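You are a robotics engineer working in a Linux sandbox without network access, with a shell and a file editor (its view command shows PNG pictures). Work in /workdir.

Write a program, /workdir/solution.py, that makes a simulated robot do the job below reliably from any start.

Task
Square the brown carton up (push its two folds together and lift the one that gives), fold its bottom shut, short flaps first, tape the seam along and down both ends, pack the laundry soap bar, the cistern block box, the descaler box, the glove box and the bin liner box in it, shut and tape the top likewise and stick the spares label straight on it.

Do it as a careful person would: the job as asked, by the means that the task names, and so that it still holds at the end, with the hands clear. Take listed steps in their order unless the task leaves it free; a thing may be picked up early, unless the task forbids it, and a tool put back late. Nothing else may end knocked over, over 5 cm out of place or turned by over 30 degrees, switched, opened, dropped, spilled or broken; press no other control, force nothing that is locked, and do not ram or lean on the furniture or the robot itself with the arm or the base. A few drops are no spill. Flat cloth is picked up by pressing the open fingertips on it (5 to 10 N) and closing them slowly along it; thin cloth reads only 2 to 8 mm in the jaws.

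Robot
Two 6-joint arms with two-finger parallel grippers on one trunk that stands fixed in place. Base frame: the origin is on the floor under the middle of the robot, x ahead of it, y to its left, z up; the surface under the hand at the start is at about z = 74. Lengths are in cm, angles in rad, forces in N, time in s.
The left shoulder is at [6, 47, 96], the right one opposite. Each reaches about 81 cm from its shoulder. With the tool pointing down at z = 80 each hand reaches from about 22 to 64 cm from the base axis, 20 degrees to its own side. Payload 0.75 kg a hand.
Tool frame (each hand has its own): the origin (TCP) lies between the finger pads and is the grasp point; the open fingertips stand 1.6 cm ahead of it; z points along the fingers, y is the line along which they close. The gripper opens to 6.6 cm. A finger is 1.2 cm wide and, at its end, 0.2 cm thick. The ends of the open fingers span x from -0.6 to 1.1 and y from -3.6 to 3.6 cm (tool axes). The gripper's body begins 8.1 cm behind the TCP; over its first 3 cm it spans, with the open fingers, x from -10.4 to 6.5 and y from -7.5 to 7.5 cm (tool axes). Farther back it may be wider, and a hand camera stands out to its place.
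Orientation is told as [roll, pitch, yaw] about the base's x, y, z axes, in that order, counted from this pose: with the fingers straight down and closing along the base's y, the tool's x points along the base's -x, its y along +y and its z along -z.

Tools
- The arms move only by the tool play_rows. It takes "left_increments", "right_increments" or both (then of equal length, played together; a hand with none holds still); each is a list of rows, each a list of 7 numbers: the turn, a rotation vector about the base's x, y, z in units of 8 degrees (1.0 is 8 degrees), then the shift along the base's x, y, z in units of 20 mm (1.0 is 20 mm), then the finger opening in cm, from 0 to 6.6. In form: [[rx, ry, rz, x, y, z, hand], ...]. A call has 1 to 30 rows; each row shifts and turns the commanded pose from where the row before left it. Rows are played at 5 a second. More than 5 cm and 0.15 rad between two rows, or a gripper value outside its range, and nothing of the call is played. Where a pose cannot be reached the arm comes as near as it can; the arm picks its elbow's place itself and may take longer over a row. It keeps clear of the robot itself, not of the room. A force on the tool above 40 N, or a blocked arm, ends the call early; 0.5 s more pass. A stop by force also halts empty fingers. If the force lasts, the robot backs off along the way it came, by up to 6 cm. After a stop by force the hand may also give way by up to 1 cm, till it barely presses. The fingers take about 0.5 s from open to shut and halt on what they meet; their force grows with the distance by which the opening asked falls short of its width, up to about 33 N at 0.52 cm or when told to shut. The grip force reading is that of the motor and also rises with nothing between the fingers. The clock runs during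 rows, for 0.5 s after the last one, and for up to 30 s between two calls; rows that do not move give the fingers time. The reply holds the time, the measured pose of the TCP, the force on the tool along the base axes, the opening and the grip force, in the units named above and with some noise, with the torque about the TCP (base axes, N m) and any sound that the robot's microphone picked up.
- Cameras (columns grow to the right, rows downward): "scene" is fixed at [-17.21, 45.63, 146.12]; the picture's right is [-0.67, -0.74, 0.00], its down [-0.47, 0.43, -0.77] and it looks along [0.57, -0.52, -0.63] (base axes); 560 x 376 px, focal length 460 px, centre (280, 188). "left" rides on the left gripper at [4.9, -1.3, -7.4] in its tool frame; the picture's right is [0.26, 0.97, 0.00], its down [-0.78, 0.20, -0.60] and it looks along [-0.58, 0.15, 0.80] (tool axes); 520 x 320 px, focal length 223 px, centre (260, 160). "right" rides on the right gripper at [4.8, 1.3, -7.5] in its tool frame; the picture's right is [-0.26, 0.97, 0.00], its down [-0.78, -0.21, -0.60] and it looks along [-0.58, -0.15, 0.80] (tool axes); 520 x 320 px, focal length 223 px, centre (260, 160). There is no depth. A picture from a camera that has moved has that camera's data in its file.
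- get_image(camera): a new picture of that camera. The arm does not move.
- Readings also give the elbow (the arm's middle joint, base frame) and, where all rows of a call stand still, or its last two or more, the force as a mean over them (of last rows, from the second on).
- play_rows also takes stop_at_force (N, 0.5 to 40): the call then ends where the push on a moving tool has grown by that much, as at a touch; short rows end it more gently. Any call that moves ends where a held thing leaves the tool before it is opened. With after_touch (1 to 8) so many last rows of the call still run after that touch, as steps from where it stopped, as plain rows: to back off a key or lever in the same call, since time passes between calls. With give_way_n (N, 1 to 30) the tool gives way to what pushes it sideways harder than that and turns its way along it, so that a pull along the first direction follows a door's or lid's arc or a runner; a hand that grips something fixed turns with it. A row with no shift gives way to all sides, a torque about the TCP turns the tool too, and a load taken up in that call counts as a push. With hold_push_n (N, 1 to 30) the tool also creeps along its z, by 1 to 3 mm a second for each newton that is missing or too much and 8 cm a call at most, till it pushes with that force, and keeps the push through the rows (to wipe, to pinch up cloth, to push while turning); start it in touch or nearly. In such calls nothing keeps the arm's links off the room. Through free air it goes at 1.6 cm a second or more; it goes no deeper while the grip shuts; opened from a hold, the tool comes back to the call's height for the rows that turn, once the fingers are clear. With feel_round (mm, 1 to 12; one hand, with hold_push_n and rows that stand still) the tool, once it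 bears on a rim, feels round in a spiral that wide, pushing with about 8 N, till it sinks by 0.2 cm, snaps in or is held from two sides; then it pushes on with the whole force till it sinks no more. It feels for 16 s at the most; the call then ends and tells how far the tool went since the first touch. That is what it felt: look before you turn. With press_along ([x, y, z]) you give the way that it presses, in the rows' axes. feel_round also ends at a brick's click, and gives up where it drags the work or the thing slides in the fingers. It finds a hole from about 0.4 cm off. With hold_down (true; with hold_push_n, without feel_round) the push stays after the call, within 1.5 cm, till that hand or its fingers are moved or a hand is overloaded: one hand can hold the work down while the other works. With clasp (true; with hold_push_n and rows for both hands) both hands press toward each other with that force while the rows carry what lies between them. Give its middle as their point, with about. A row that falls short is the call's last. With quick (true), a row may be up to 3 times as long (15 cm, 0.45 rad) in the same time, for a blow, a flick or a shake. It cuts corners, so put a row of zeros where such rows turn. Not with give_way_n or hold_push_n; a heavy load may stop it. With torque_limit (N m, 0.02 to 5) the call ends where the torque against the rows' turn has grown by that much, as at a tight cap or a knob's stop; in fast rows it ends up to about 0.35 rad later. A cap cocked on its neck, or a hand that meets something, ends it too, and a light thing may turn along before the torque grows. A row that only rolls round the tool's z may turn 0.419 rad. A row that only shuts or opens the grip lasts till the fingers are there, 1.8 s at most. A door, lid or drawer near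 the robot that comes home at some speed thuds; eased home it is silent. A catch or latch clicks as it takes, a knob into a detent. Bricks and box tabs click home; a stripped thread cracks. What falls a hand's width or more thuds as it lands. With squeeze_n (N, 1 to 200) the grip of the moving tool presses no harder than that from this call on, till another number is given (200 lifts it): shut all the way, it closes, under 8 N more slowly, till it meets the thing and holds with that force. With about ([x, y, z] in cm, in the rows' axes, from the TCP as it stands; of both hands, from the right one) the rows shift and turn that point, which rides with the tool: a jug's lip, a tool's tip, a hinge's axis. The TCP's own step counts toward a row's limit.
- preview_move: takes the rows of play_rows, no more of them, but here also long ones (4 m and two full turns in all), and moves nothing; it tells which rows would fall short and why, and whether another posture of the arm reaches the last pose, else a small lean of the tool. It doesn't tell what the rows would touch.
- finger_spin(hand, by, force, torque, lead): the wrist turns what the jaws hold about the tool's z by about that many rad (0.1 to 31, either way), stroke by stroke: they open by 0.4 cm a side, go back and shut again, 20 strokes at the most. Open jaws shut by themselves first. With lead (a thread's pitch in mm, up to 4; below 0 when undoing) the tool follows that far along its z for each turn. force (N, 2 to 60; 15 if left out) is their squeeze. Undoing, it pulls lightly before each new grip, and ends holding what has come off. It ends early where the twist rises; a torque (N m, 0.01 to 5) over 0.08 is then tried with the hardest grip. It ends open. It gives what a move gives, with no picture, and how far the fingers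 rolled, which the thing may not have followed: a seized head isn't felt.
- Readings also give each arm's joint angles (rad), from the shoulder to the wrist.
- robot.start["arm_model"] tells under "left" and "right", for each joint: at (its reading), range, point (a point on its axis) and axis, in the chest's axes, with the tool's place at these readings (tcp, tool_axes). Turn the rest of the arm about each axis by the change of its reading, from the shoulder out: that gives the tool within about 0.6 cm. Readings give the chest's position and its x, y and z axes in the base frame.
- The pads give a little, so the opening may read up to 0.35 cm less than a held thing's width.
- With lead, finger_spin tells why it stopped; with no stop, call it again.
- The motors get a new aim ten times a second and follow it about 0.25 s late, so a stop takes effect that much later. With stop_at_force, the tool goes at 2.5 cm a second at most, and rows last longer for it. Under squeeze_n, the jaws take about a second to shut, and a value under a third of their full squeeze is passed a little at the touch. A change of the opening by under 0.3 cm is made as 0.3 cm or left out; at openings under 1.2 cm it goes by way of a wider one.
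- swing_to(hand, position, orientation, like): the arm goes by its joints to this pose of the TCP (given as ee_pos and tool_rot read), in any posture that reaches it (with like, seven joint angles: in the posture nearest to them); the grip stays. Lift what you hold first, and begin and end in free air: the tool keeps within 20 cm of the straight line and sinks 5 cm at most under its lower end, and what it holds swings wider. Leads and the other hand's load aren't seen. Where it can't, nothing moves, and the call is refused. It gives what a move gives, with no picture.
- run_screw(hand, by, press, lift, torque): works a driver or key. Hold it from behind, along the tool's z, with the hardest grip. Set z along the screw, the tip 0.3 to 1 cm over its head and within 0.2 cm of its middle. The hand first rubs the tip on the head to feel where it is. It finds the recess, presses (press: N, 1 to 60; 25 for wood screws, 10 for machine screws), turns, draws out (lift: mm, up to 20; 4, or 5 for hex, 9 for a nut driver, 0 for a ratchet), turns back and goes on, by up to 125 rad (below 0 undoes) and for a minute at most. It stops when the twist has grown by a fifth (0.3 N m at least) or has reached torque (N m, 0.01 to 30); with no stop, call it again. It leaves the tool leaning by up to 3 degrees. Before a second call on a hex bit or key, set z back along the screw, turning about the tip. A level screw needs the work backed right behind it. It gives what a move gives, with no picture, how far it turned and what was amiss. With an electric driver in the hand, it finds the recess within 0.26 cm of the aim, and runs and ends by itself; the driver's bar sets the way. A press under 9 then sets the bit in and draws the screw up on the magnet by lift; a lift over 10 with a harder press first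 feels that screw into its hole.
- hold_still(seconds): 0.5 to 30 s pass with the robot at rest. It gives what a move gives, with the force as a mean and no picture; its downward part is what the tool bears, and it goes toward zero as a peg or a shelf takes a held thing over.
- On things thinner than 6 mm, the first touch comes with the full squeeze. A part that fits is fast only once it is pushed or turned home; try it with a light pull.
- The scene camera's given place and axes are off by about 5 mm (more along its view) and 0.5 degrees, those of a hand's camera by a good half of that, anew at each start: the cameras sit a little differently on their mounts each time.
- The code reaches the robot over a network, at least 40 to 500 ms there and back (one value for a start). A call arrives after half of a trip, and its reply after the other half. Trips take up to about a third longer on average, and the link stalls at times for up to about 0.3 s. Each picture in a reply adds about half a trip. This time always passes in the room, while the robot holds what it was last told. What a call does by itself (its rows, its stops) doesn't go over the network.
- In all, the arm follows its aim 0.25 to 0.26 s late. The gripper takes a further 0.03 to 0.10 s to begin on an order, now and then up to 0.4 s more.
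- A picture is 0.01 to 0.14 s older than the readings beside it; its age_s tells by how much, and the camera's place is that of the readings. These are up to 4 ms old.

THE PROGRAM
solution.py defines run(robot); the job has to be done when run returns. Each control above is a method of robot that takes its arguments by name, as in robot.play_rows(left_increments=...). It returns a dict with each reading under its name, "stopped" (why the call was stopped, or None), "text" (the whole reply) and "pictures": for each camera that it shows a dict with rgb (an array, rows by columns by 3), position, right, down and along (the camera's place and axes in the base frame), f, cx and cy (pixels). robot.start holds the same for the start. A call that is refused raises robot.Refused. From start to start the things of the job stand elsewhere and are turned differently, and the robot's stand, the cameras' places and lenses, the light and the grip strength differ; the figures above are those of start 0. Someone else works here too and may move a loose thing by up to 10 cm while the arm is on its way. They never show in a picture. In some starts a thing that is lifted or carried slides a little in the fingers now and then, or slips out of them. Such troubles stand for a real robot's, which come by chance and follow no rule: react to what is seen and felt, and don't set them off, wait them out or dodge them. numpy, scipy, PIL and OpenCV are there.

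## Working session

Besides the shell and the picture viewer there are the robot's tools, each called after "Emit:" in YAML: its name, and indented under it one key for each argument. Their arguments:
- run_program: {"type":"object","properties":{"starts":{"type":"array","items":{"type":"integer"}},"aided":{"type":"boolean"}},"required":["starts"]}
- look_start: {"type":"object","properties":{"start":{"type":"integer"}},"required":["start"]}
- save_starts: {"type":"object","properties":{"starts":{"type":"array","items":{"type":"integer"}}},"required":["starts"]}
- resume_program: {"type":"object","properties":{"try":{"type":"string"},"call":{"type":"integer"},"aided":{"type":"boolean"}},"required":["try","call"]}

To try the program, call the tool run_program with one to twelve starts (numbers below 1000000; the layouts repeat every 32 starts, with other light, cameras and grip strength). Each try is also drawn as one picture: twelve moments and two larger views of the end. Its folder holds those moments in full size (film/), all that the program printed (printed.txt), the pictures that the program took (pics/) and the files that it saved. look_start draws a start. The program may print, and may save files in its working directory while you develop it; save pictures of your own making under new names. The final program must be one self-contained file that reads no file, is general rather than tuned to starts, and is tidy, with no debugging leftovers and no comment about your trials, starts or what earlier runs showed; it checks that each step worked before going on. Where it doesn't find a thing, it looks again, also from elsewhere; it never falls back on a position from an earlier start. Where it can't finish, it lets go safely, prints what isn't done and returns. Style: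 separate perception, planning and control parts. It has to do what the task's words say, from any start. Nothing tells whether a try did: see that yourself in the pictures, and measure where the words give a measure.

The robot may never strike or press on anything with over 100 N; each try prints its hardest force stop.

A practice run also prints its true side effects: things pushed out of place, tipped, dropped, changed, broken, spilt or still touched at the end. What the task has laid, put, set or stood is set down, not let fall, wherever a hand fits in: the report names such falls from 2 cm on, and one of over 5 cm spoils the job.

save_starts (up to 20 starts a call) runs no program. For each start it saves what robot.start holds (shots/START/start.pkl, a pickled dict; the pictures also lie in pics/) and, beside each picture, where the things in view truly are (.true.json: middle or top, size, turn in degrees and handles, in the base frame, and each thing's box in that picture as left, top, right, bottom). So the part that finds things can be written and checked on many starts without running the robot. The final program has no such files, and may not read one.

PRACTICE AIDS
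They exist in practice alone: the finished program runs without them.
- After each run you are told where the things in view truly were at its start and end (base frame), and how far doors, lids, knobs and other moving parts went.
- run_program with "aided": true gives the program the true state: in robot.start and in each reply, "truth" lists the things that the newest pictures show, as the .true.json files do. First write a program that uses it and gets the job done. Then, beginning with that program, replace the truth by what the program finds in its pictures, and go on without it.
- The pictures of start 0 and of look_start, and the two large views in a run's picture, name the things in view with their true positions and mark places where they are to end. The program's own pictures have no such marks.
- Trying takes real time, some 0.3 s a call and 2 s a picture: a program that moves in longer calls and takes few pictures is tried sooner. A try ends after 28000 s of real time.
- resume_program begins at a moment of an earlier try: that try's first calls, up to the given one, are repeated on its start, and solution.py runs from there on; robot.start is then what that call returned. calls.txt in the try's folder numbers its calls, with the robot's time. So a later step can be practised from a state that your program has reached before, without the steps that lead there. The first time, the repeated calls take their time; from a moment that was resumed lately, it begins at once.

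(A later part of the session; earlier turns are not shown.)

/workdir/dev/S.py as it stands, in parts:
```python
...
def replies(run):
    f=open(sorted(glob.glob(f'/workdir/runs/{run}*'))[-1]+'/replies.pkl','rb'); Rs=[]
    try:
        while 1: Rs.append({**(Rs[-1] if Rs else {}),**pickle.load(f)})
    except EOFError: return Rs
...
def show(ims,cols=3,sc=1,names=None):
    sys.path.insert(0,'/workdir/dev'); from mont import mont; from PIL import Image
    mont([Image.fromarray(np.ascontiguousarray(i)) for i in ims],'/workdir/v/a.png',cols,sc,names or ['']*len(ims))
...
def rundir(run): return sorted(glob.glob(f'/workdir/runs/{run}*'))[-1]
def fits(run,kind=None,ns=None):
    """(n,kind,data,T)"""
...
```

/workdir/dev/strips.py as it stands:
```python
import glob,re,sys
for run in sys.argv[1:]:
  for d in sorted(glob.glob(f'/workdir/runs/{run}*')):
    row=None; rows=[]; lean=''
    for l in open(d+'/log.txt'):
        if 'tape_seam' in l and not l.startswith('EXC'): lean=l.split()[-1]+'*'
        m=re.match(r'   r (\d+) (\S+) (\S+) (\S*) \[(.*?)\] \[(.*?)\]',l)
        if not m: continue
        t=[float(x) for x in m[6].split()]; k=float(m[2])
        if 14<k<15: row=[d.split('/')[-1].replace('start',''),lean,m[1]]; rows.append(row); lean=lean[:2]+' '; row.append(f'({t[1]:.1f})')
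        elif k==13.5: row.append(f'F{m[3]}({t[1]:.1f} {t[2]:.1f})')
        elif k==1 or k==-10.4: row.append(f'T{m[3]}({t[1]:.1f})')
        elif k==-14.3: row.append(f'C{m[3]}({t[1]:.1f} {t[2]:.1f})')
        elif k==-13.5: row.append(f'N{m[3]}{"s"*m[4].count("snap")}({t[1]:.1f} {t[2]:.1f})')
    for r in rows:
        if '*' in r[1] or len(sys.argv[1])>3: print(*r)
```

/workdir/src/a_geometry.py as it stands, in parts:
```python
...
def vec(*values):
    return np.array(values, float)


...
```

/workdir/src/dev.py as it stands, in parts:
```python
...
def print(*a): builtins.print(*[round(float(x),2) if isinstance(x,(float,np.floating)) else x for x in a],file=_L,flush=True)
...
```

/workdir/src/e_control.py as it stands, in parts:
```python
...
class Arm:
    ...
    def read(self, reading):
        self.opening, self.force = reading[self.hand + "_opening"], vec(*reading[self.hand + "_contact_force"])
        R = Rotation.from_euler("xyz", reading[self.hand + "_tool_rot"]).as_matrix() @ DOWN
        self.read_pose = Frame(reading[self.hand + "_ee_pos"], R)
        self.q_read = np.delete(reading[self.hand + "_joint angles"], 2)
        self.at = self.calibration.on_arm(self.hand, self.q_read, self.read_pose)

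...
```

View /workdir/v/a.png

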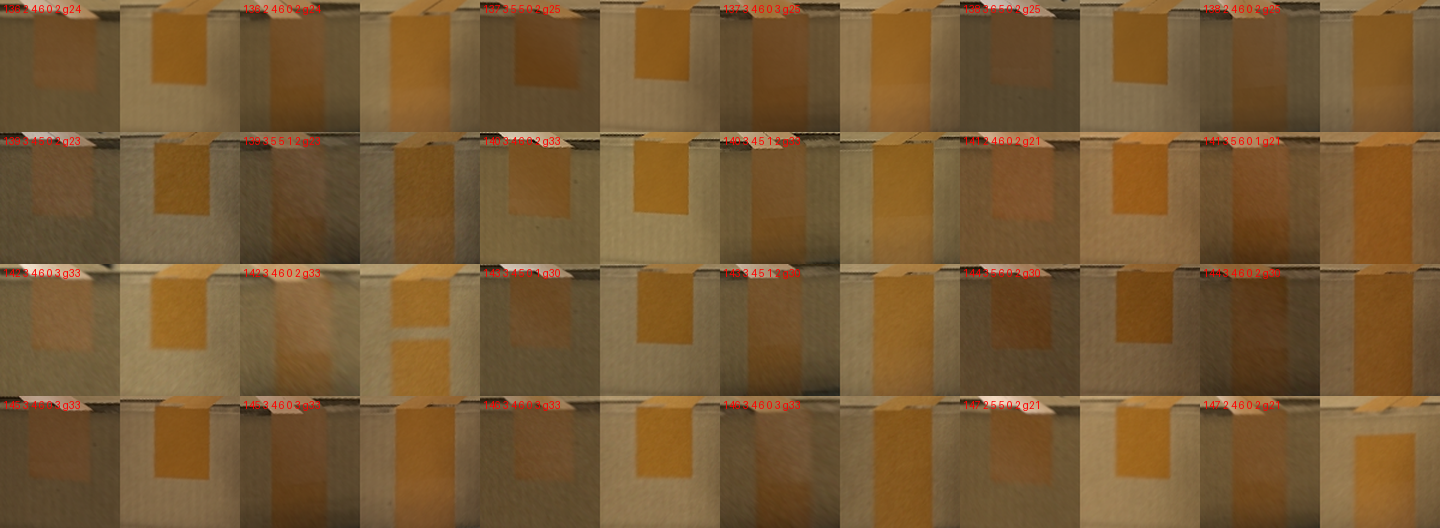

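```bash
cd /workdir && cat src/f_job.py | sed -n 1,520p
```

```text
# ======================================================================
# The job
# ======================================================================

# Tape that is being stuck down is heard to rip off the roll, once in about 2.5 cm.
LEAST_RIPS = {"far end": 2, "far half": 3, "near half": 4, "corner": 0, "near end": 1}


class Job:
    """The steps of the job, each made of looking, planning, moving and checking."""

    def __init__(self, robot):
        self.world = World()
        self.body = Body(robot, self.world)
        self.eyes, self.arm = Eyes(self.body, self.world), self.body.arm
        self.reserved, self.places, self.gun_held = [], {}, GUN_IN_TOOL
        self.put_back = {}

    def steps(self):
        return [("look the table over", self.look_over),
                ("square the carton up", self.square_up),
                ("stand it on end", self.stand_up),
                *self.shutting("bottom", 140, 78),
                ("tip it over", self.tip_over),
                ("set it upright", self.set_upright),
                *((f"pack the {name}", partial(self.pack, name)) for name in ITEMS),
                *self.shutting("top", 130, 66),
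                ("stick the label on", self.stick_label),
                ("see that the label is straight", self.inspect),
                ("leave the tape gun as it lay", self.turn_gun_back)]

    def look_over(self):
        self.eyes.survey()
        self.places = carton_places(self.world)
        self.reserved = [gun_way(self.world.things[GUN]), work_way(*self.places.values())]
        self.places[GUN] = self.world.things[GUN]

    def approach(self, name, hand, paths, choose=lambda frame: None):
        """Put the open fingers round a thing, looking at it before and after the last stretch: it may be moved meanwhile.

        paths(frame, choose(frame)) are that stretch and the path that is to follow. Gives the frame and the choice.
        """
        for _ in range(5):
            choice = choose(self.world.things[name])
            self.body.travel(hand, sum(paths(self.world.things[name], choice), []))
            if found := self.eyes.glance(name, hand):
                self.world.things[name], path = found, paths(found, choice)[0]
                if self.body.probe(hand, path) and self.eyes.glance(name, hand):
                    return found, choice
                self.body.move(hand, path[0])
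            self.eyes.find(name, hand)
        raise Failure(f"the fingers do not get round the {name}")

    def release(self, hand, opening):
        self.body.grip(hand, opening, squeeze_n=200)
        self.arm[hand].bear()
        self.put_back.pop(hand, None)

    # The small boxes

    def pick(self, name, grips, most=np.inf):
        """Lift a small box by the easiest of some grips, if it costs no more than `most`; gives that grip."""
        hand = ITEMS[name].hand
        arm = self.arm[hand]

        def grip_for(block):
            grip, _, cost = plan_grip(self.world, name, block, grips)
            if cost > most:
                raise Setback(f"the {name} is hemmed in")
            return grip
        item, chosen = self.approach(name, hand, lambda block, grip: [item_reach(block, *grip)], grip_for)
        if np.abs(self.body.grip(hand, 0, squeeze_n=14) - item.size[1:]).min() > 0.5:
            raise Setback(f"the {name} is not between the fingers")
        arm.bear(arm.at.into(item.surface()))
        self.put_back[hand] = partial(self.set_down, name, item, chosen)
        self.body.nudge(hand, 7 * Z)
        return chosen

    def set_down(self, name, spot, grip):
        hand, path = ITEMS[name].hand, [shifted(pose, 0.1 * Z, 0) for pose in item_reach(spot, *grip)]
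        self.body.travel(hand, descent(path[-1], 7), [name])
        self.body.move(hand, path[-1])
        self.release(hand, OPEN)
        self.world.things[name] = spot
        self.body.move(hand, path[0]._replace(grip=OPEN))

    def park(self, name, ways=(), depth=0):
        """Set a small box aside, off some ways and so that it can be gripped for packing."""
        hand = ITEMS[name].hand
        grip, way, _ = plan_grip(self.world, name, self.world.things[name], ANY_GRIP)
        for other in way.blocked_by(self.world) if depth < 1 else ():
            self.park(other, [way, *ways], depth + 1)
        self.body.rest(OTHER[hand])
        grip = self.pick(name, ANY_GRIP)
        self.set_down(name, plan_parking(self.world, name, grip, [*ways, *self.reserved]), grip)
        self.world.things[name] = self.eyes.glance(name, hand) or self.eyes.find(name, hand)

    def make_room(self, *ways):
        """Take the small boxes off some ways; True if any was on them."""
        blocking = [(name, way) for way in ways for name in way.blocked_by(self.world)]
        for name, way in blocking:
            if name in way.blocked_by(self.world):
                self.park(name, ways)
        return bool(blocking)

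    def put_in(self, name):
        hand = ITEMS[name].hand
        self.eyes.watch()
        self.shift_carton(self.places["packing"])
        paths = packing_paths(footing(self.world.things[CARTON]), name)
        self.body.rest(OTHER[hand])
        if plan_grip(self.world, name, self.eyes.find(name, hand), packing_grips(name))[2] > EASY:
            self.park(name)
        self.pick(name, packing_grips(name), EASY)
        self.body.travel(hand, sum(paths.values(), []), [name])
        self.body.follow({hand: paths["in"] + paths["down"]})
        if self.arm[hand].give[2] > 1.2:
            self.body.follow({hand: paths["down"][::-1] + paths["down"]})
        self.release(hand, paths["out"][0].grip)
        self.body.follow({hand: paths["out"]})

    def pack(self, name):
        if not self.eyes.sees_packed(name):
            self.put_in(name)
            if not self.eyes.sees_packed(name):
                raise Setback(f"the {name} is not in the carton")
        del self.world.things[name]

    # Erecting and moving the carton

    def slide_flat(self, goal):
        """One stroke of the fingertips on the flat carton."""
        paths = sliding_paths(self.world.things[FLAT], goal)
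        for hand in reversed(paths):
            self.body.travel(hand, descent(paths[hand][0], 6) + paths[hand])
            self.body.move(hand, paths[hand][0], free=True)
            self.body.feel(hand, TABLE)
        self.body.follow({hand: dragged(path, self.arm[hand].want.p[2]) for hand, path in paths.items()}, hold_push_n=8)
        self.body.follow({hand: descent(self.arm[hand].want, 6)[::-1] for hand in paths})

    def place_flat(self):
        """Make room to open the carton, sliding it if need be; gives the plan for opening it."""
        goal = None
        for _ in range(12):
            flat = self.eyes.find_flat()
            option, way, cost = plan_squaring(self.world, self.places["bottom"])
            if cost >= FEASIBLE and (goal is None or alike(flat, goal, 3, 5)):
                goal, slide, _ = plan_sliding(self.world, self.places["bottom"])
            if self.make_room(way if cost < FEASIBLE else slide, *self.reserved):
                continue
            if cost < FEASIBLE:
                return option
            self.slide_flat(goal)
        raise Failure("there is no room to open the carton")

    def square_up(self):
        if FLAT in self.world.things:
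            self.open_flat(*self.place_flat())
        self.eyes.watch()

    def open_flat(self, bed, skew):
        keys = squaring_keys(self.world.things[FLAT], bed, skew)
        for hand in HANDS[::-1]:
            self.body.travel(hand, sweep(partial(fold_pose, hand), sum(keys.values(), [])))
        self.work_folds(keys["reach"], free=True)
        self.work_folds(keys["lower"])
        for hand in HANDS:
            self.body.feel_table(hand)
        self.work_folds(keys["ready"])
        self.prise(keys["meet"], keys["prise"])
        self.work_folds(keys["catch"], step=0.25)
        if self.work_folds(keys["bend"]) < fold_distance(keys["bend"][-1]):
            raise Setback("the carton has slipped from between the hands")
        self.body.wait(3)
        del self.world.things[FLAT]
        self.world.things[CARTON] = lying_tube(bed)
        self.work_folds(keys["lay"])
        self.work_folds(keys["leave"])

    def work_folds(self, keys, step=0.8, **options):
        """Take both hands through some keys; gives the distance between their fingertips."""
        follow = self.body.persevere if keys[0].opening > UPRIGHT else self.body.follow
        follow(sweep_both(fold_pose, keys, step), **options)
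        return np.linalg.norm(self.arm["left"].lowest_tip - self.arm["right"].lowest_tip)

    def prise(self, meet, lift):
        """Push the folds together and lift the right one. It gives only if both are pushed at the height of their creases."""
        before = self.work_folds(meet)
        for _ in range(4):
            if max(abs(arm.give[2]) for arm in self.arm.values()) < 0.1:
                break
            for arm in self.arm.values():
                arm.learn_height()
            self.work_folds(meet[::-1])
            before = self.work_folds(meet)
        if not 0.35 < before - self.work_folds(lift) < 1.4:
            self.work_folds([key._replace(squeeze=min(key.squeeze, 3)) for key in (meet + lift)[::-1]])
            raise Setback("the carton does not open")

    def pinch(self, reach, onward, needed=True):
        self.body.travel("right", reach + onward)
        self.body.follow({"right": reach}, free=True)
        if not 0.1 < self.body.grip("right", 0) < 0.8 and needed:
            raise Setback("the carton's flap is not between the fingers")

    def carry(self, path, goal):
        """Pinch the carton by a long flap and take it along a path. If it slips out, it lands on the old side or the new one."""
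        before, ready = self.world.things[CARTON], shifted(path[0], Z - 6 * path[0].R[:, 2], OPEN)
        self.pinch([ready] + line(ready, path[0]._replace(grip=OPEN)), path)
        with suppress(Setback):
            self.body.follow({"right": path})
        self.body.grip("right", 3)
        self.body.nudge("right", np.clip(104 - self.arm["right"].at.p[2], 2, 8) * Z)
        if self.eyes.watch(goal, before).R[2] @ goal.R[2] < 0.5:
            raise Setback("the carton has slipped out of the fingers")

    def stand_up(self):
        tube, goal = self.world.things[CARTON], self.places["bottom"]
        self.carry(standing_way(footing(tube, -HALF_WIDTH * tube.across), goal), upturned(goal))

    def shift_carton(self, goal, slack=1.8):
        for _ in range(3):
            carton = self.world.things[CARTON]
            if alike(footing(carton), goal, slack, 2.2 * slack) or carton.flaps[2] > UPRIGHT:
                return
            self.carry(dragging(carton, goal), Carton((*goal.p[:2], carton.p[2]), goal.R, carton.skirt, carton.flaps, carton.shear))

    def tip_over(self):
        before = self.world.things[CARTON]
        rest = upright(41, before.p[1], TABLE, before.yaw)
        keys = tipping_keys(before.rim, rest)
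        for hand in HANDS:
            self.body.travel(hand, sweep(partial(clasp_pose, hand), sum(keys.values(), [])))
        for stage in keys:
            self.body.follow(sweep_both(clasp_pose, keys[stage]), free=stage == "reach")
        if self.eyes.watch(on_end(rest), before).R[2, 2] > 0.5:
            raise Setback("the carton has slipped from between the hands")

    def set_upright(self):
        goal = self.places["packing"]
        self.carry(righting(footing(self.world.things[CARTON]), goal), on_bottom(goal))

    # Shutting and taping

    def shutting(self, side, bend, lean):
        return [(f"fold the near {side} flap", partial(self.fold_short_flap, side, -1, bend)),
                (f"fold the far {side} flap", partial(self.fold_short_flap, side, 1, bend)),
                (f"fold and tape the long {side} flaps", partial(self.shut_and_tape, side, lean)),
                ("lay the tape gun down", self.return_gun)]

    def shut_and_tape(self, side, lean):
        self.shift_carton(self.places[side])
        self.shut_long_flaps()
        step_aside = [long_flap_path(self.world.things[CARTON], "left", "aside")]
        self.attempt(partial(self.tape_seam, lean, step_aside), ["right"])
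        self.body.rest("left")

    def fold_short_flap(self, side, end, bend):
        """A flap that has been bent before need not be pinched: the fingers push it on."""
        self.shift_carton(self.places[side], 1.8 if end < 0 else 4)
        carton, flap = self.world.things[CARTON], int(end > 0)
        paths = short_flap_paths(carton, end, bend)
        self.pinch(paths["reach"], paths["over"] + paths["back"], needed=not carton.flaps[flap])
        carton.flaps[flap] = UPRIGHT
        self.body.follow({"right": paths["over"]})
        self.body.wait(6)
        if carton.rim.into(self.arm["right"].lowest_tip)[2] > 0:
            raise Setback("a short flap does not fold")
        self.body.follow({"right": paths["back"]})
        carton.flaps[flap] = 65
        self.eyes.watch()

    def shut_long_flaps(self):
        """Fold the left flap while the right hand keeps the short ones down, then the right; the left hand holds both."""
        def path(hand, *stages):
            return long_flap_path(self.world.things[CARTON], hand, *stages)
        carton = self.world.things[CARTON]
        wedging = wedge_paths(carton) if carton.flaps[2] < UPRIGHT else {}
        if wedging:
            self.body.travel("right", wedging["reach"] + wedging["in"])
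            self.body.follow({"right": wedging["reach"]}, free=True)
        self.body.travel("left", path("left", "draw", "crease", "hold", "both", "aside"))
        if wedging:
            self.body.follow({"right": wedging["in"]})
        self.body.follow({"left": path("left", "draw")})
        if wedging:
            self.body.follow({"right": wedging["out"]})
        self.body.follow({"left": path("left", "crease")})
        self.body.wait(4)
        self.body.follow({"left": path("left", "hold")})
        self.world.things[CARTON].flaps[[0, 1, 3]] = 90
        self.eyes.watch(hands=["right"])
        self.body.travel("right", path("right", "draw", "crease", "hold"))
        self.body.follow({"right": path("right", "draw", "crease")})
        self.body.wait(4)
        self.body.follow({"right": path("right", "hold")})
        self.body.follow({"left": path("left", "both")})
        self.body.nudge("right", 6 * Z - 4 * Y)
        self.world.things[CARTON].flaps[:] = 90
        self.eyes.watch(hands=["right"])

    def move_gun(self, path_of, choose, width=2.1, squeeze=200):
        """Grip the gun where it has some width and follow path_of(gun, choose(gun)); gives where it lay and the choice."""
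        def paths(*given):
            return advance(path_of(*given)[0]._replace(grip=min(width + 2.9, OPEN))), path_of(*given)
        gun, choice = self.approach(GUN, "right", paths, choose)
        if abs(self.body.grip("right", 0, squeeze_n=squeeze) - width) > 0.4:
            raise Setback("the tape gun is not between the fingers")
        self.body.follow({"right": path_of(gun, choice)})
        self.put_back["right"] = partial(self.body.follow, {"right": path_of(gun, choice)[::-1]})
        return gun, choice

    def leave_gun(self, lying, opening=5, way=Z):
        self.release("right", opening)
        self.world.things[GUN] = lying
        self.body.nudge("right", 8 * way)

    def fetch_gun(self, home):
        gun, how = self.move_gun(lambda gun, how: gun_hoisting(gun, *how), partial(plan_fetching, self.world, home), squeeze=12)
        arm, down = self.arm["right"], fetching_paths(gun, home, *how)[1]
        arm.bear(arm.at.into(arm.at.p + span((-6, -6, -27), (6, 6, -9)).surface()), GUN_WEIGHT)
        self.body.travel("right", down, [GUN])
        self.body.follow({"right": down})
        self.leave_gun(home)

    def topple_gun(self, home):
        gun, how = self.move_gun(lambda gun, how: toppling_paths(gun, home, *how)[0], partial(plan_toppling, self.world, home), 5.4)
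        arm, (_, down, lying) = self.arm["right"], toppling_paths(gun, home, *how)
        arm.bear(arm.at.into(gun.out(GUN_BODY) + 6 * Z), GUN_WEIGHT)
        self.body.travel("right", down, [GUN])
        self.body.follow({"right": down})
        self.leave_gun(lying, OPEN, -arm.at.R[:, 2])

    def bring_gun_home(self):
        """If it is not there, look till two sightings agree, and fetch it."""
        home = self.places[GUN]
        for _ in range(9):
            before, gun = self.world.things[GUN], self.eyes.find(GUN, "right")
            if alike(gun, home, 5, 45):
                return
            if alike(gun, before, 4, 20):
                (self.topple_gun if on_edge(gun) else self.fetch_gun)(home)
                self.eyes.watch(hands=["right"])
        raise Failure("the tape gun does not come to lie at its place")

    def settle_gun(self, turn_for):
        """See to it that the gun lies at its place, and turn it there by turn_for(gun)."""
        self.bring_gun_home()
        if turn_for(self.world.things[GUN]):
            self.leave_gun(gun_turned(*self.move_gun(gun_turning, turn_for)))

    def turn_gun_back(self):
        def turn_for(gun):
            angle = wrap(self.places[GUN].yaw - gun.yaw)
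            return angle * (abs(angle) > 20)
        self.settle_gun(turn_for)
        self.body.rest("right")

    def take_gun(self):
        def hold_for(gun):
            if gun_turn(gun):
                raise Setback("the tape gun does not lie as it did")
            return GUN_IN_TOOL
        self.settle_gun(gun_turn)
        gun, arm = self.move_gun(gun_raising, hold_for)[0], self.arm["right"]
        arm.bear(GUN_IN_TOOL.out(GUN_BODY), GUN_WEIGHT)
        self.gun_held, self.put_back["right"] = GUN_IN_TOOL, partial(self.lower_gun, gun)
        self.body.nudge("right", 8 * Z)
        self.put_back["right"] = partial(self.lay_gun, gun, arm.q)
        self.body.drive("right", gun_swing(), 0)

    def check_gun(self):
        """See that the gun is still in the hand and, unless it is canted between the jaws, whether it has slid there."""
        arm = self.arm["right"]
        if abs(arm.opening - 2.2) > 0.5:
            raise Setback("the tape gun has slipped out of the fingers")
        if arm.opening < 2.25:
            views = [self.eyes.view(camera) for camera in ("right", "scene")]
            self.gun_held = find_held(gun_shape, arm.at, GUN_IN_TOOL, views, 0.5) or self.gun_held
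        arm.bear(self.gun_held.out(GUN_BODY), GUN_WEIGHT, self.gun_held.out(ROLLER))

    def return_gun(self):
        if "right" in self.put_back:
            self.put_back["right"]()
        self.eyes.watch()

    def lay_gun(self, home, over_home):
        arm, (outside, taping) = self.arm["right"], gun_swing()
        self.body.nudge("right", np.clip(self.world.things[CARTON].rim.p[2] + 10 - arm.at.out(arm.load)[:, 2].min(), 0, 10) * Z)
        self.body.travel("right", [Pose(*forward("right", taping)[:2], 0)], [GUN], taping)
        if not self.body.drive("right", [taping, outside, over_home], 0):
            raise Setback("the right arm is held up on its way")
        self.put_back["right"] = partial(self.lower_gun, home)
        self.lower_gun(home)

    def lower_gun(self, home):
        self.check_gun()
        down = gun_lowering(home, self.gun_held, self.arm["right"].q)
        self.body.move("right", down[0], free=True)
        self.body.follow({"right": down})
        self.leave_gun(home)

    def tape_seam(self, lean, step_aside):
        """Lay a strip; halfway, the holding hand takes the path that is left in `step_aside`.

        A strip with a gap is laid anew, with the roller a little to one side where the gap was.
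        """
        self.take_gun()
        self.check_gun()
        rim, misses = self.world.things[CARTON].rim, dict.fromkeys(LEAST_RIPS, 0)
        self.body.travel("right", taping_path(rim, GUN_IN_TOOL, sum(taping_keys(rim, lean, {}).values(), [])), [GUN])
        while max(misses.values()) < 5:
            self.check_gun()
            if not alike(self.gun_held, GUN_IN_TOOL, 3, 13):
                raise Setback("the tape gun has slid in the fingers")
            keys = taping_keys(rim, lean, {stage: (0, -0.8, 0.8)[n % 3] for stage, n in misses.items()})
            for stage, stroke in keys.items():
                if stage in ("far half", "near end"):
                    self.check_gun()
                if stage == "near half" and step_aside:
                    self.body.follow({"left": step_aside.pop()})
                if self.roll(rim, stroke) < LEAST_RIPS.get(stage, -1):
                    break
            else:
                self.body.nudge("left", 7 * Z + 3 * Y)
                return
            caught = np.linalg.norm(self.arm["right"].give) > 3
            self.roll(rim, taping_return(keys, stage))
            if caught:
                raise Setback("the roller has caught on the carton")
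            misses[stage] += 1
        raise Failure("the tape does not stick")

    def roll(self, rim, keys):
        """Take the gun through some keys; gives the number of rips heard, or -1 if the tape snapped before its end.

        The holding hand takes up the roller's push on an end wall.
        """
        stroke, hold, along = taping_path(rim, self.gun_held, keys), self.arm["left"].want, rim.R[:, 0]
        paths, pushes = {"right": stroke}, [pose.push @ along for pose in stroke]
        if np.abs(pushes).max() > 2:
            paths["left"] = [hold._replace(push=hold.push - push * along - abs(push) * Z) for push in np.clip(pushes, -3, 3)]
        self.body.heard = ""
        self.body.follow(paths)
        if abs(keys[-1].along) > 14:
            self.body.settle("right")
        return -1 if "snap" in self.body.heard and keys[-1].height > -3 else self.body.heard.count("rip")

    # The label

    def stick_label(self):
        goal = label_place(self.world.things[CARTON].rim)
        if LABEL in self.world.things:
            self.lay_label(goal)
        for hand, path in (("left", label_paths(goal)["hold"]), ("right", rubbing_paths(goal)["rub"])):
            if np.linalg.norm(self.arm[hand].at.p - path[0].p) > 8:
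                self.body.travel(hand, descent(path[0], 6) + path)
            self.body.follow({hand: path})
        self.body.nudge("left", 6 * Z)

    def lay_label(self, goal):
        """Peel the label off its feeder and tack it down."""
        arm = self.arm["left"]
        self.body.rest("right")
        self.eyes.find(LABEL, "left")
        label = self.approach(LABEL, "left", lambda at, _: (label_paths(at)["reach"], label_paths(at)["peel"]))[0]
        self.body.grip("left", 0)
        self.body.follow({"left": label_paths(label)["peel"]})
        laying, rubbing = label_paths(goal), rubbing_paths(goal)
        arm.bear(span((-4, -5, 0), (4, 5, 12)).surface())
        self.body.travel("left", descent(laying["lay"][0], 4) + laying["lay"] + laying["leave"], [LABEL])
        self.body.move("left", laying["lay"][0])
        views = self.eyes.tour("right", overhead_poses("right", goal.out((2, -6, 5))), 2) + [self.eyes.view("scene")]
        seen = find_held(band_shape, arm.at, LABEL_IN_TOOL, views, 0.3)
        if not seen:
            raise Setback("the label is not in the fingers")
        if not alike(seen, LABEL_IN_TOOL, 1.5, 1.8):
            laying = {stage: regripped(path, LABEL_IN_TOOL, seen) for stage, path in laying.items()}
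        arm.bear()
        del self.world.things[LABEL]
        self.body.travel("right", sum(rubbing.values(), []))
        self.body.follow({"left": laying["lay"]})
        self.body.follow({"right": rubbing["tack"]})
        self.body.grip("left", 1.5)
        self.body.follow({"left": laying["leave"]})

    def inspect(self):
        rim = self.eyes.watch().rim
        self.body.rest("left")
        views = self.eyes.tour("right", overhead_poses("right", rim.p), 2)
        self.body.rest("right")
        label = find_label(views + [self.eyes.view("scene")], WALL + 0.45, CARD)
        if not label or not alike(label, rim, HALF_WIDTH - LABEL_WIDTH / 2 + 1, 8):
            raise Failure("the label does not lie straight on the carton")

    # Setbacks

    def attempt(self, step, hands=HANDS):
        for _ in range(3):
            try:
                return step()
            except Setback as setback:
                print(f"Trying again: {setback}.")
                self.let_go(hands)
                if CARTON in self.world.things:
                    self.eyes.watch(hands=hands)
        step()

    def let_go(self, hands=HANDS):
        """Put down what the hands hold and take them clear."""
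        for hand in hands:
            arm = self.arm[hand]
            if hand in self.put_back and self.body.grip(hand, 0) > 1:
                self.put_back[hand]()
            self.release(hand, arm.grip if arm.push.any() else min(OPEN, arm.opening + 2))
            self.body.nudge(hand, Z - 6 * arm.want.R[:, 2])
            self.body.nudge(hand, 3 * Z)
        for hand in hands:
```

```bash
cd /workdir && cat dev/tails.py; ls runs/168_start147 | head -30; dev/s 168_start147 | grep -v "^ g .*-> e\|^ f " | tail -40; sed -n 520,560p src/f_job.py
```

```text
exec(open('/workdir/dev/S.py').read())
ims=[];N=[]
for d in sum((sorted(glob.glob(f'runs/{a}*')) for a in sys.argv[1:]),[]):
    run=d[5:]; R=replies(run); L=open(d+'/log.txt').read().split('\n')
    for n,k,(V,c,*_),T in fits(run,'tails'):
        rs=[l.split() for l in L if l.startswith('   r') and int(l.split()[1])<n][-6:]; row=[]
        for end in (1,-1):
            v=max(V,key=lambda v:end*v.p[0]) if V else None
            row.append(rectify(v,c.rim.out((end*12.35,-5*end,1.2)),end*c.R[:,1],-Z,10,11,10) if v and end*c.into(v.p)[0]>13 else np.zeros((110,100,3),np.uint8))
        ims.append(np.hstack(row)); N.append(f"{d.split('start')[1]} {' '.join(r[3] for r in rs[:5])} g{np.percentile([r['right_grip_force'] for r in R if r['right_grip_force']>18],50):.0f}")
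show(ims,min(6,len(ims)),1.2,N)
calls.txt
film
film.png
fits.pkl
log.txt
pics
printed.txt
replies.pkl
solution.py
states.pkl
== 168_start147 804 1968.9
287/S6 h 295 (([0.6, 0. , 0.7]), -10)
384/S10 g 407 cistern e(4.6 5.9 1) -> None
 Trying again: the cistern block box is hemmed in.
515/S12 none? area 547 13.75
710/S17 h 718 (([1.3, 0. , 1.1]), -16)
741/S18 ! 759 ['left hand out of reach, approached as far as the arm can: row 13 (row 13: joint 6 at its end (1 is at the shoulder); short by 0.2 cm and 0.052 rad)']
798/S20 DONE
        for hand in hands:
            self.body.rest(hand)


def run(robot):
    job = Job(robot)
    steps = job.steps()
    try:
        while steps:
            job.attempt(steps[0][1])
            steps.pop(0)
    except (Failure, robot.Refused) as failure:
        print(f"Given up: {failure}. Not done: {'; '.join(name for name, _ in steps)}.")
        with suppress(Failure, robot.Refused):
            job.let_go()
    else:
        print("The carton is packed, taped and labelled.")
```

```bash
cd /workdir && python3 dev/strips.py 168; cat dev/q.py; cat dev/tops.py
```

```text
168_136 78* 301 (-0.6) F2(-0.8 0.3) T4(-0.7) T6(-0.2) C0(-0.9 -0.6) N2(-0.8 -6.5)
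168_136 66* 667 (-0.0) F2(-0.1 0.1) T4(-0.6) T6(-0.2) C0(-0.8 -0.7) N2s(-1.1 -4.8)
168_137 78* 367 (-0.2) F3(-0.4 -0.7) T5(-0.2) T5(-0.1) C0(-1.1 -0.8) N2(-0.6 -5.3)
168_137 66* 727 (-0.4) F3(-0.4 -0.6) T4(0.2) T6(0.2) C0(-0.5 -0.9) N3(-1.1 -4.2)
168_138 78* 267 (-0.0) F3(0.0 -0.7) T6(0.7) T5(-0.0) C0(-0.8 -0.7) N2(-0.5 -6.1)
168_138 66* 647 (0.3) F2(0.3 0.1) T4(0.3) T6(0.5) C0(-0.1 -0.8) N2(-0.9 -4.5)
168_139 78* 225 (0.5) F3(0.8 -0.8) T4(0.5) T5(-0.0) C0(-0.7 -0.8) N2(0.9 -5.5)
168_139 66* 607 (0.8) F3(0.9 -0.4) T5(0.9) T5(0.9) C1(0.5 -0.3) N2(1.1 -4.9)
168_140 78* 234 (-0.6) F3(-1.3 -0.3) T4(0.1) T6(0.2) C0(-1.0 -1.0) N2(-0.8 -5.5)
168_140 66* 644 (0.2) F3(0.9 -0.2) T4(-0.4) T5(0.1) C1(-0.2 -1.1) N2(-1.0 -4.2)
168_141 78* 278 (0.8) F2(0.4 -0.3) T4(-0.1) T6(0.1) C0(-0.7 -0.7) N2(-0.7 -6.0)
168_141 66* 654 (0.3) F3(-0.1 -0.4) T5(0.4) T6(0.3) C0(0.5 -1.0) N1(-0.6 -4.6)
168_142 78* 242 (1.0) F3(0.8 -0.5) T4(0.5) T6(0.2) C0(-0.8 -0.4) N3(0.4 -3.6)
168_142 66* 607 (-0.1) F3(0.5 -0.3) T4(0.2) T6(0.4) C0(0.2 -0.3) N2(1.8 -2.7)
168_143 78* 232 (0.4) F3(-0.1 -0.6) T4(-0.0) T5(-0.1) C0(-0.7 -2.5) N1(-0.1 -7.3)
168_143 66* 598 (-0.1) F3(-0.4 -0.5) T4(-0.3) T5(0.4) C1(-0.0 -0.7) N2(0.3 -4.4)
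168_144 78* 280 (1.0) F3(0.7 -1.2) T5(1.0) T6(1.6) C0(0.7 -1.1) N2(0.5 -4.6)
168_144 66* 663 (0.1) F3(0.2 -0.4) T4(0.7) T6(1.3) C0(1.2 -1.0) N2(1.2 -4.0)
168_145 78* 269 (-0.2) F3(-0.3 0.0) T4(0.7) T6(0.9) C0(0.3 -0.4) N3(1.1 -3.9)
168_145 66* 661 (0.4) F3(1.3 -0.3) T4(0.6) T6(0.9) C0(0.8 -0.3) N3(0.7 -3.6)
168_146 78* 244 (0.5) F3(0.6 -0.2) T4(-0.1) T6(0.3) C0(-0.5 -0.6) N3(0.7 -4.0)
168_146 66* 608 (0.4) F3(0.3 -0.6) T4(0.0) T6(0.7) C0(0.3 -0.7) N3(-0.0 -3.5)
168_147 78* 265 (0.4) F2(0.4 -0.4) T5(0.5) T5(0.4) C0(-0.6 -0.7) N2(1.1 -5.7)
168_147 66* 688 (-0.1) F2(0.3 -0.3) T4(0.3) T6(0.7) C0(0.1 -0.6) N2ss(-0.7 -5.5)
exec(open('/workdir/dev/S.py').read())
run=sys.argv[1]; R=replies(run); off=int(open(rundir(run)+'/log.txt').readline().split()[0])
for n in range(int(sys.argv[2]),int(sys.argv[3])+1):
    r=R[n-off]; T={t['name'][13:]:t for t in r.get('truth') or []}
    print(n,*[f"{h[0]}{vec(*r[h+'_ee_pos']).round(1)} F{vec(*r[h+'_contact_force']).round().astype(int)} o{r[h+'_opening']:.1f}" for h in HANDS],*[''.join(w[0] for w in k.split()[:2])+f"{t['now']:.0f}" for k,t in T.items() if 'now' in t and abs(t['now'])>1.5 and k not in('right wall','back wall')],*[f"{k[:1]}{T[k]['centre']}" for k in ('','back wall') if k in T][:1])
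"""tops RUN: rectified last overhead view of each start (uncalibrated)"""
exec(open('/workdir/dev/S.py').read())
from PIL import Image
ims=[];names=[]
for d in sorted(glob.glob(f'/workdir/runs/{sys.argv[1]}_*')):
    P=sorted(glob.glob(d+'/pics/*_scene.png'),key=lambda x:int(os.path.basename(x).split('_')[0]))
    f=P[-2][:-4]; j=json.load(open(f+'.json')); j['rgb']=np.array(Image.open(f+'.png').convert('RGB')); v=View('scene',j,None)
    c=v.project(vec(39,-7,81)).astype(int); ims.append(cv2.resize(v.rgb[max(c[1]-80,0):c[1]+80,c[0]-95:c[0]+95],None,fx=2,fy=2,interpolation=cv2.INTER_CUBIC)); names.append(os.path.basename(d))
show(ims,4,1,names)
```

```bash
cd /workdir && export OMP_NUM_THREADS=1 && cat > /tmp/a.py <<'E'
exec(open('/workdir/dev/S.py').read())
run='168_start147'
R=replies(run); off=int(open(rundir(run)+'/log.txt').readline().split()[0])
import re
for n in range(684,712):
    r=R[n-off]; t=r['text']
    s=[l for l in t.split('\n') if 'sound' in l.lower() or 'heard' in l.lower()]
    print(n,vec(*r['right_ee_pos']).round(1),vec(*r['right_contact_force']).round(),r['right_opening'],s)
F=list(fits(run,'tails'))
n,k,(V,c,*_),T=F[-1]
show([v.rgb for v in V],2,1.4)
E
python3 /tmp/a.py; sed -n '/^68[4-9]\|^69\|^70/p' runs/168_start147/calls.txt | cut -c1-120 | head -40
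```

```text
684 [ 53.6  -6.3 107.6] [-11.  -5.  -5.] 2.18 []
685 [ 53.6  -6.3 107.6] [-11.  -5.  -5.] 2.18 []
686 [ 53.6  -6.3 107.6] [-11.  -5.  -5.] 2.18 []
687 [54.6 -6.5 98.4] [11.  6. -6.] 2.18 []
688 [54.4 -6.6 98.4] [15.  5. -9.] 2.18 []
689 [ 53.5  -7.5 103.1] [ 6.  2. -9.] 2.18 ['heard: rip, rip']
690 [ 53.5  -7.5 103.1] [ 6.  2. -9.] 2.18 []
691 [ 53.5  -7.5 103.1] [ 6.  2. -9.] 2.18 []
692 [ 51.9  -7.8 104.7] [ 4.  2. -0.] 2.18 ['heard: rip']
693 [ 45.5  -7.6 103.9] [10.  4.  2.] 2.18 ['heard: rip, rip, rip']
694 [ 45.4  -7.6 103.9] [10.  4.  2.] 2.18 []
695 [ 36.9  -7.4 105. ] [8. 4. 2.] 2.18 ['heard: rip, rip']
696 [ 28.   -7.3 105. ] [7. 3. 1.] 2.18 ['heard: rip, rip, rip, rip']
697 [ 20.5  -7.8 104.1] [ 7.  6. -7.] 2.18 []
698 [ 13.9  -8.2 100.2] [0. 0. 1.] 2.18 []
699 [ 8.9 -8.2 96.2] [-1.  0.  2.] 2.18 []
700 [ 9.2 -8.5 95.2] [-1.  2.  1.] 2.18 []
701 [ 9.2 -8.5 95.2] [-1.  2.  1.] 2.18 []
702 [ 9.2 -8.5 95.2] [-1.  2.  1.] 2.18 []
703 [10.3 -7.9 91.5] [  1.   5. -14.] 2.59 ['heard: snap, rip, snap, rip']
704 [ 6.6 -8.2 96.8] [  1.  -1. -13.] 2.59 []
705 [  6.   -8.3 104.7] [  0.   2. -12.] 2.55 ['heard: snap']
706 [  5.7  -8.2 104.7] [ -0.   1. -11.] 2.55 []
707 [  5.7  -8.2 104.7] [  0.   2. -11.] 2.55 []
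708 [  5.7  -8.2 104.7] [ -0.   2. -10.] 2.55 []
709 [  5.7  -8.2 104.7] [  1.   1. -10.] 2.55 []
710 [  5.7  -8.2 104.7] [  0.   2. -11.] 2.55 []
711 [  5.7  -8.2 104.7] [  0.   2. -10.] 2.55 []
69 176.2 s play_rows
70 178.6 s play_rows
684 1647.0 s play_rows
685 1647.0 s get_image
686 1647.1 s get_image
687 1652.8 s play_rows
688 1654.0 s play_rows
689 1660.4 s play_rows
690 1660.4 s get_image
691 1660.5 s get_image
692 1665.2 s play_rows
693 1669.6 s play_rows
694 1674.8 s play_rows
695 1680.2 s play_rows
696 1685.4 s play_rows
697 1690.3 s play_rows
698 1695.1 s play_rows
699 1699.9 s play_rows
700 1701.1 s play_rows
701 1701.2 s get_image
702 1701.3 s get_image
703 1706.2 s play_rows
704 1711.0 s play_rows
705 1715.6 s play_rows
706 1716.8 s play_rows
707 1718.6 s play_rows
708 1722.4 s play_rows
709 1723.7 s swing_to
```

View /workdir/v/a.png

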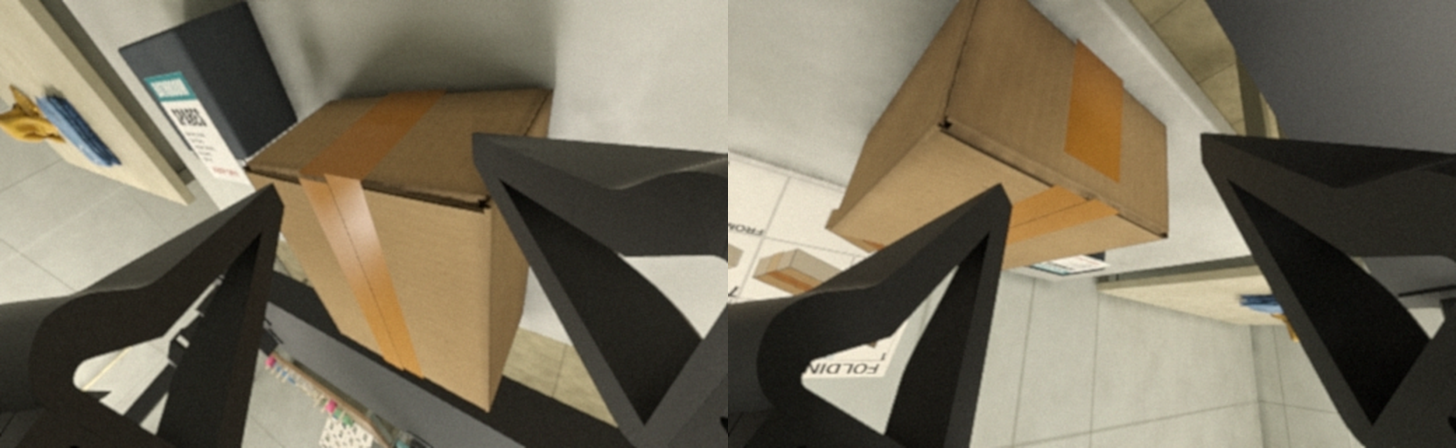

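```bash
cd /workdir && export OMP_NUM_THREADS=1 && cat dev/strips.py; grep -n "def taping_keys" -A62 src/d_plan.py
```

```text
import glob,re,sys
for run in sys.argv[1:]:
  for d in sorted(glob.glob(f'/workdir/runs/{run}*')):
    row=None; rows=[]; lean=''
    for l in open(d+'/log.txt'):
        if 'tape_seam' in l and not l.startswith('EXC'): lean=l.split()[-1]+'*'
        m=re.match(r'   r (\d+) (\S+) (\S+) (\S*) \[(.*?)\] \[(.*?)\]',l)
        if not m: continue
        t=[float(x) for x in m[6].split()]; k=float(m[2])
        if 14<k<15: row=[d.split('/')[-1].replace('start',''),lean,m[1]]; rows.append(row); lean=lean[:2]+' '; row.append(f'({t[1]:.1f})')
        elif k==13.5: row.append(f'F{m[3]}({t[1]:.1f} {t[2]:.1f})')
        elif k==1 or k==-10.4: row.append(f'T{m[3]}({t[1]:.1f})')
        elif k==-14.3: row.append(f'C{m[3]}({t[1]:.1f} {t[2]:.1f})')
        elif k==-13.5: row.append(f'N{m[3]}{"s"*m[4].count("snap")}({t[1]:.1f} {t[2]:.1f})')
    for r in rows:
        if '*' in r[1] or len(sys.argv[1])>3: print(*r)
375:def taping_keys(rim, lean, aside):
376-    """By stages: up the far end wall, along the seam toward the robot, and down the near end wall at `lean`.
377-
378-    A push on an end wall cants the gun between the jaws before it bears, so the hand turns ahead by as much.
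379-    The roller clears each corner unloaded, because it would climb back over the edge under the push.
380-    The gun is twisted a little against the carton: at the far end so that the arm is not stretched, and at the
381-    near end so that the wall's push goes through the pads and does not swivel it.
382-    """
383-    end, top = 13.5, 1.6
384-    cant, low = (np.interp(lean, (66, 78), values) for values in ((11, 5), (-4.2, -4.8)))
385-    stages = {
386-        "reach": [(16, 4.5, 14), (15.3, -4, 8), (14.5, -4, 7)],
387-        "far end": [(end, -4, 7), (end, -4, 7, -3, 0, -12, -0.3), (end, -2.5, 7, -3, 1, -12, -0.6),
388-                    (end, 0.2, 7, -3, 1, -12, -0.8), (end, 0.4, 7, 0, 1, 0, -0.8)],
389-        "far half": [(end, 2.5, 7, 0, 3), (11, 3, 4, -1, 2), (10.8, top, 3, -1, -5), (11.7, top, 4, 0, -7),
390-                     (11.2, top, 3, -1, -8), (6, top, -8, -1, -8), (1, top, -8, -1, -8)],
391-        "near half": [(-3, top, 8, -1, -9), (-10.4, top, 11, -1, -9)],
392-        "corner": [(-10.8, top, 25, 0, -2), (-11.5, top, lean, 0, -1), (-14.3, 1.2, lean), (-14.3, -0.4, lean)],
393-        "near end": [(-end, -0.4, lean, 0, -0.5), (-end, -0.4, lean, 3, -0.5, 0, 0.3),
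394-                     (-end, -0.9, lean, 4.3, -0.5, 0.6 * cant, 0.5), (-end, low, lean, 4.3, -1, cant, 0.7),
395-                     (-end, low + 0.3, lean, 0, 0, cant, 0.3)],
396-        "cut": [(-16.5, -3.5, lean, 0, 0, cant), (-18, 9, lean, 0, 0, cant)]}
397-
398-    def fitted(key, stage):
399-        twist = np.interp(key.along, (-10.8, 1, 12), (5.5, 0, min(0, -3 - rim.yaw)))
400-        return key._replace(aside=key.aside + aside.get(stage, 0), twist=twist)
401-    return chained({stage: [fitted(Roll(*key), stage) for key in keys] for stage, keys in stages.items()})
402-
403-
404-def taping_return(keys, stage):
405-    """From the end of a stage back over the carton to the beginning."""
406-    last = keys[stage][-1]
407-    passed = [key for key in (*keys["corner"][2:0:-1], keys["near half"][1], keys["reach"][0]) if key.along > last.along]
408-    return [key._replace(height=max(3.5, key.height), twist=1.5 * key.twist, push_along=0, push_up=0,
409-                         cant=last.cant * (key.lean > 20)) for key in (last, *passed)]
410-
411-
412-def taping_path(rim, held, keys):
413-    """A gun that has swivelled between the pads is left to hang as it does: the hand only shifts to make up for it."""
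414-    upright_held = Frame(held.out(ROLLER) - GUN_IN_TOOL.R @ ROLLER, GUN_IN_TOOL.R)
415-    return [rim.pose(pose) for pose in sweep(partial(roller_pose, upright_held), keys, 0.4, 0.05)]
416-
417-
418-# ======================================================================
419-# Planning: the label
420-# ======================================================================
421-
422-LABEL_BITE = 1.3
423-
424-
425-def label_place(rim):
426-    """On the carton's top, and far enough out for the hand that comes from the robot's side."""
427-    return Frame(rim.out((np.clip(40.5 - rim.p[0], 0, 3.5), 2.5, 0.3)), rim.R)
428-
429-
430-def label_pose(ahead, height, slope, grip, down):
431-    """Label frame, x away from the robot: the fingers over and under the label's near end."""
432-    z = X * cosd(slope) - Z * sind(slope)
433-    return Pose(vec(LABEL_BITE - LABEL_LENGTH / 2 + ahead, 0, height) - TIP * z, tool_axes(z, -Y), grip, -down * Z)
434-
435-
436-LABEL_IN_TOOL = Frame(*label_pose(0, 9, 25, 0, 0)[:2]).inverse.frame(Frame((-0.3, 0, 7), rot(Y, 48)))
437-
```

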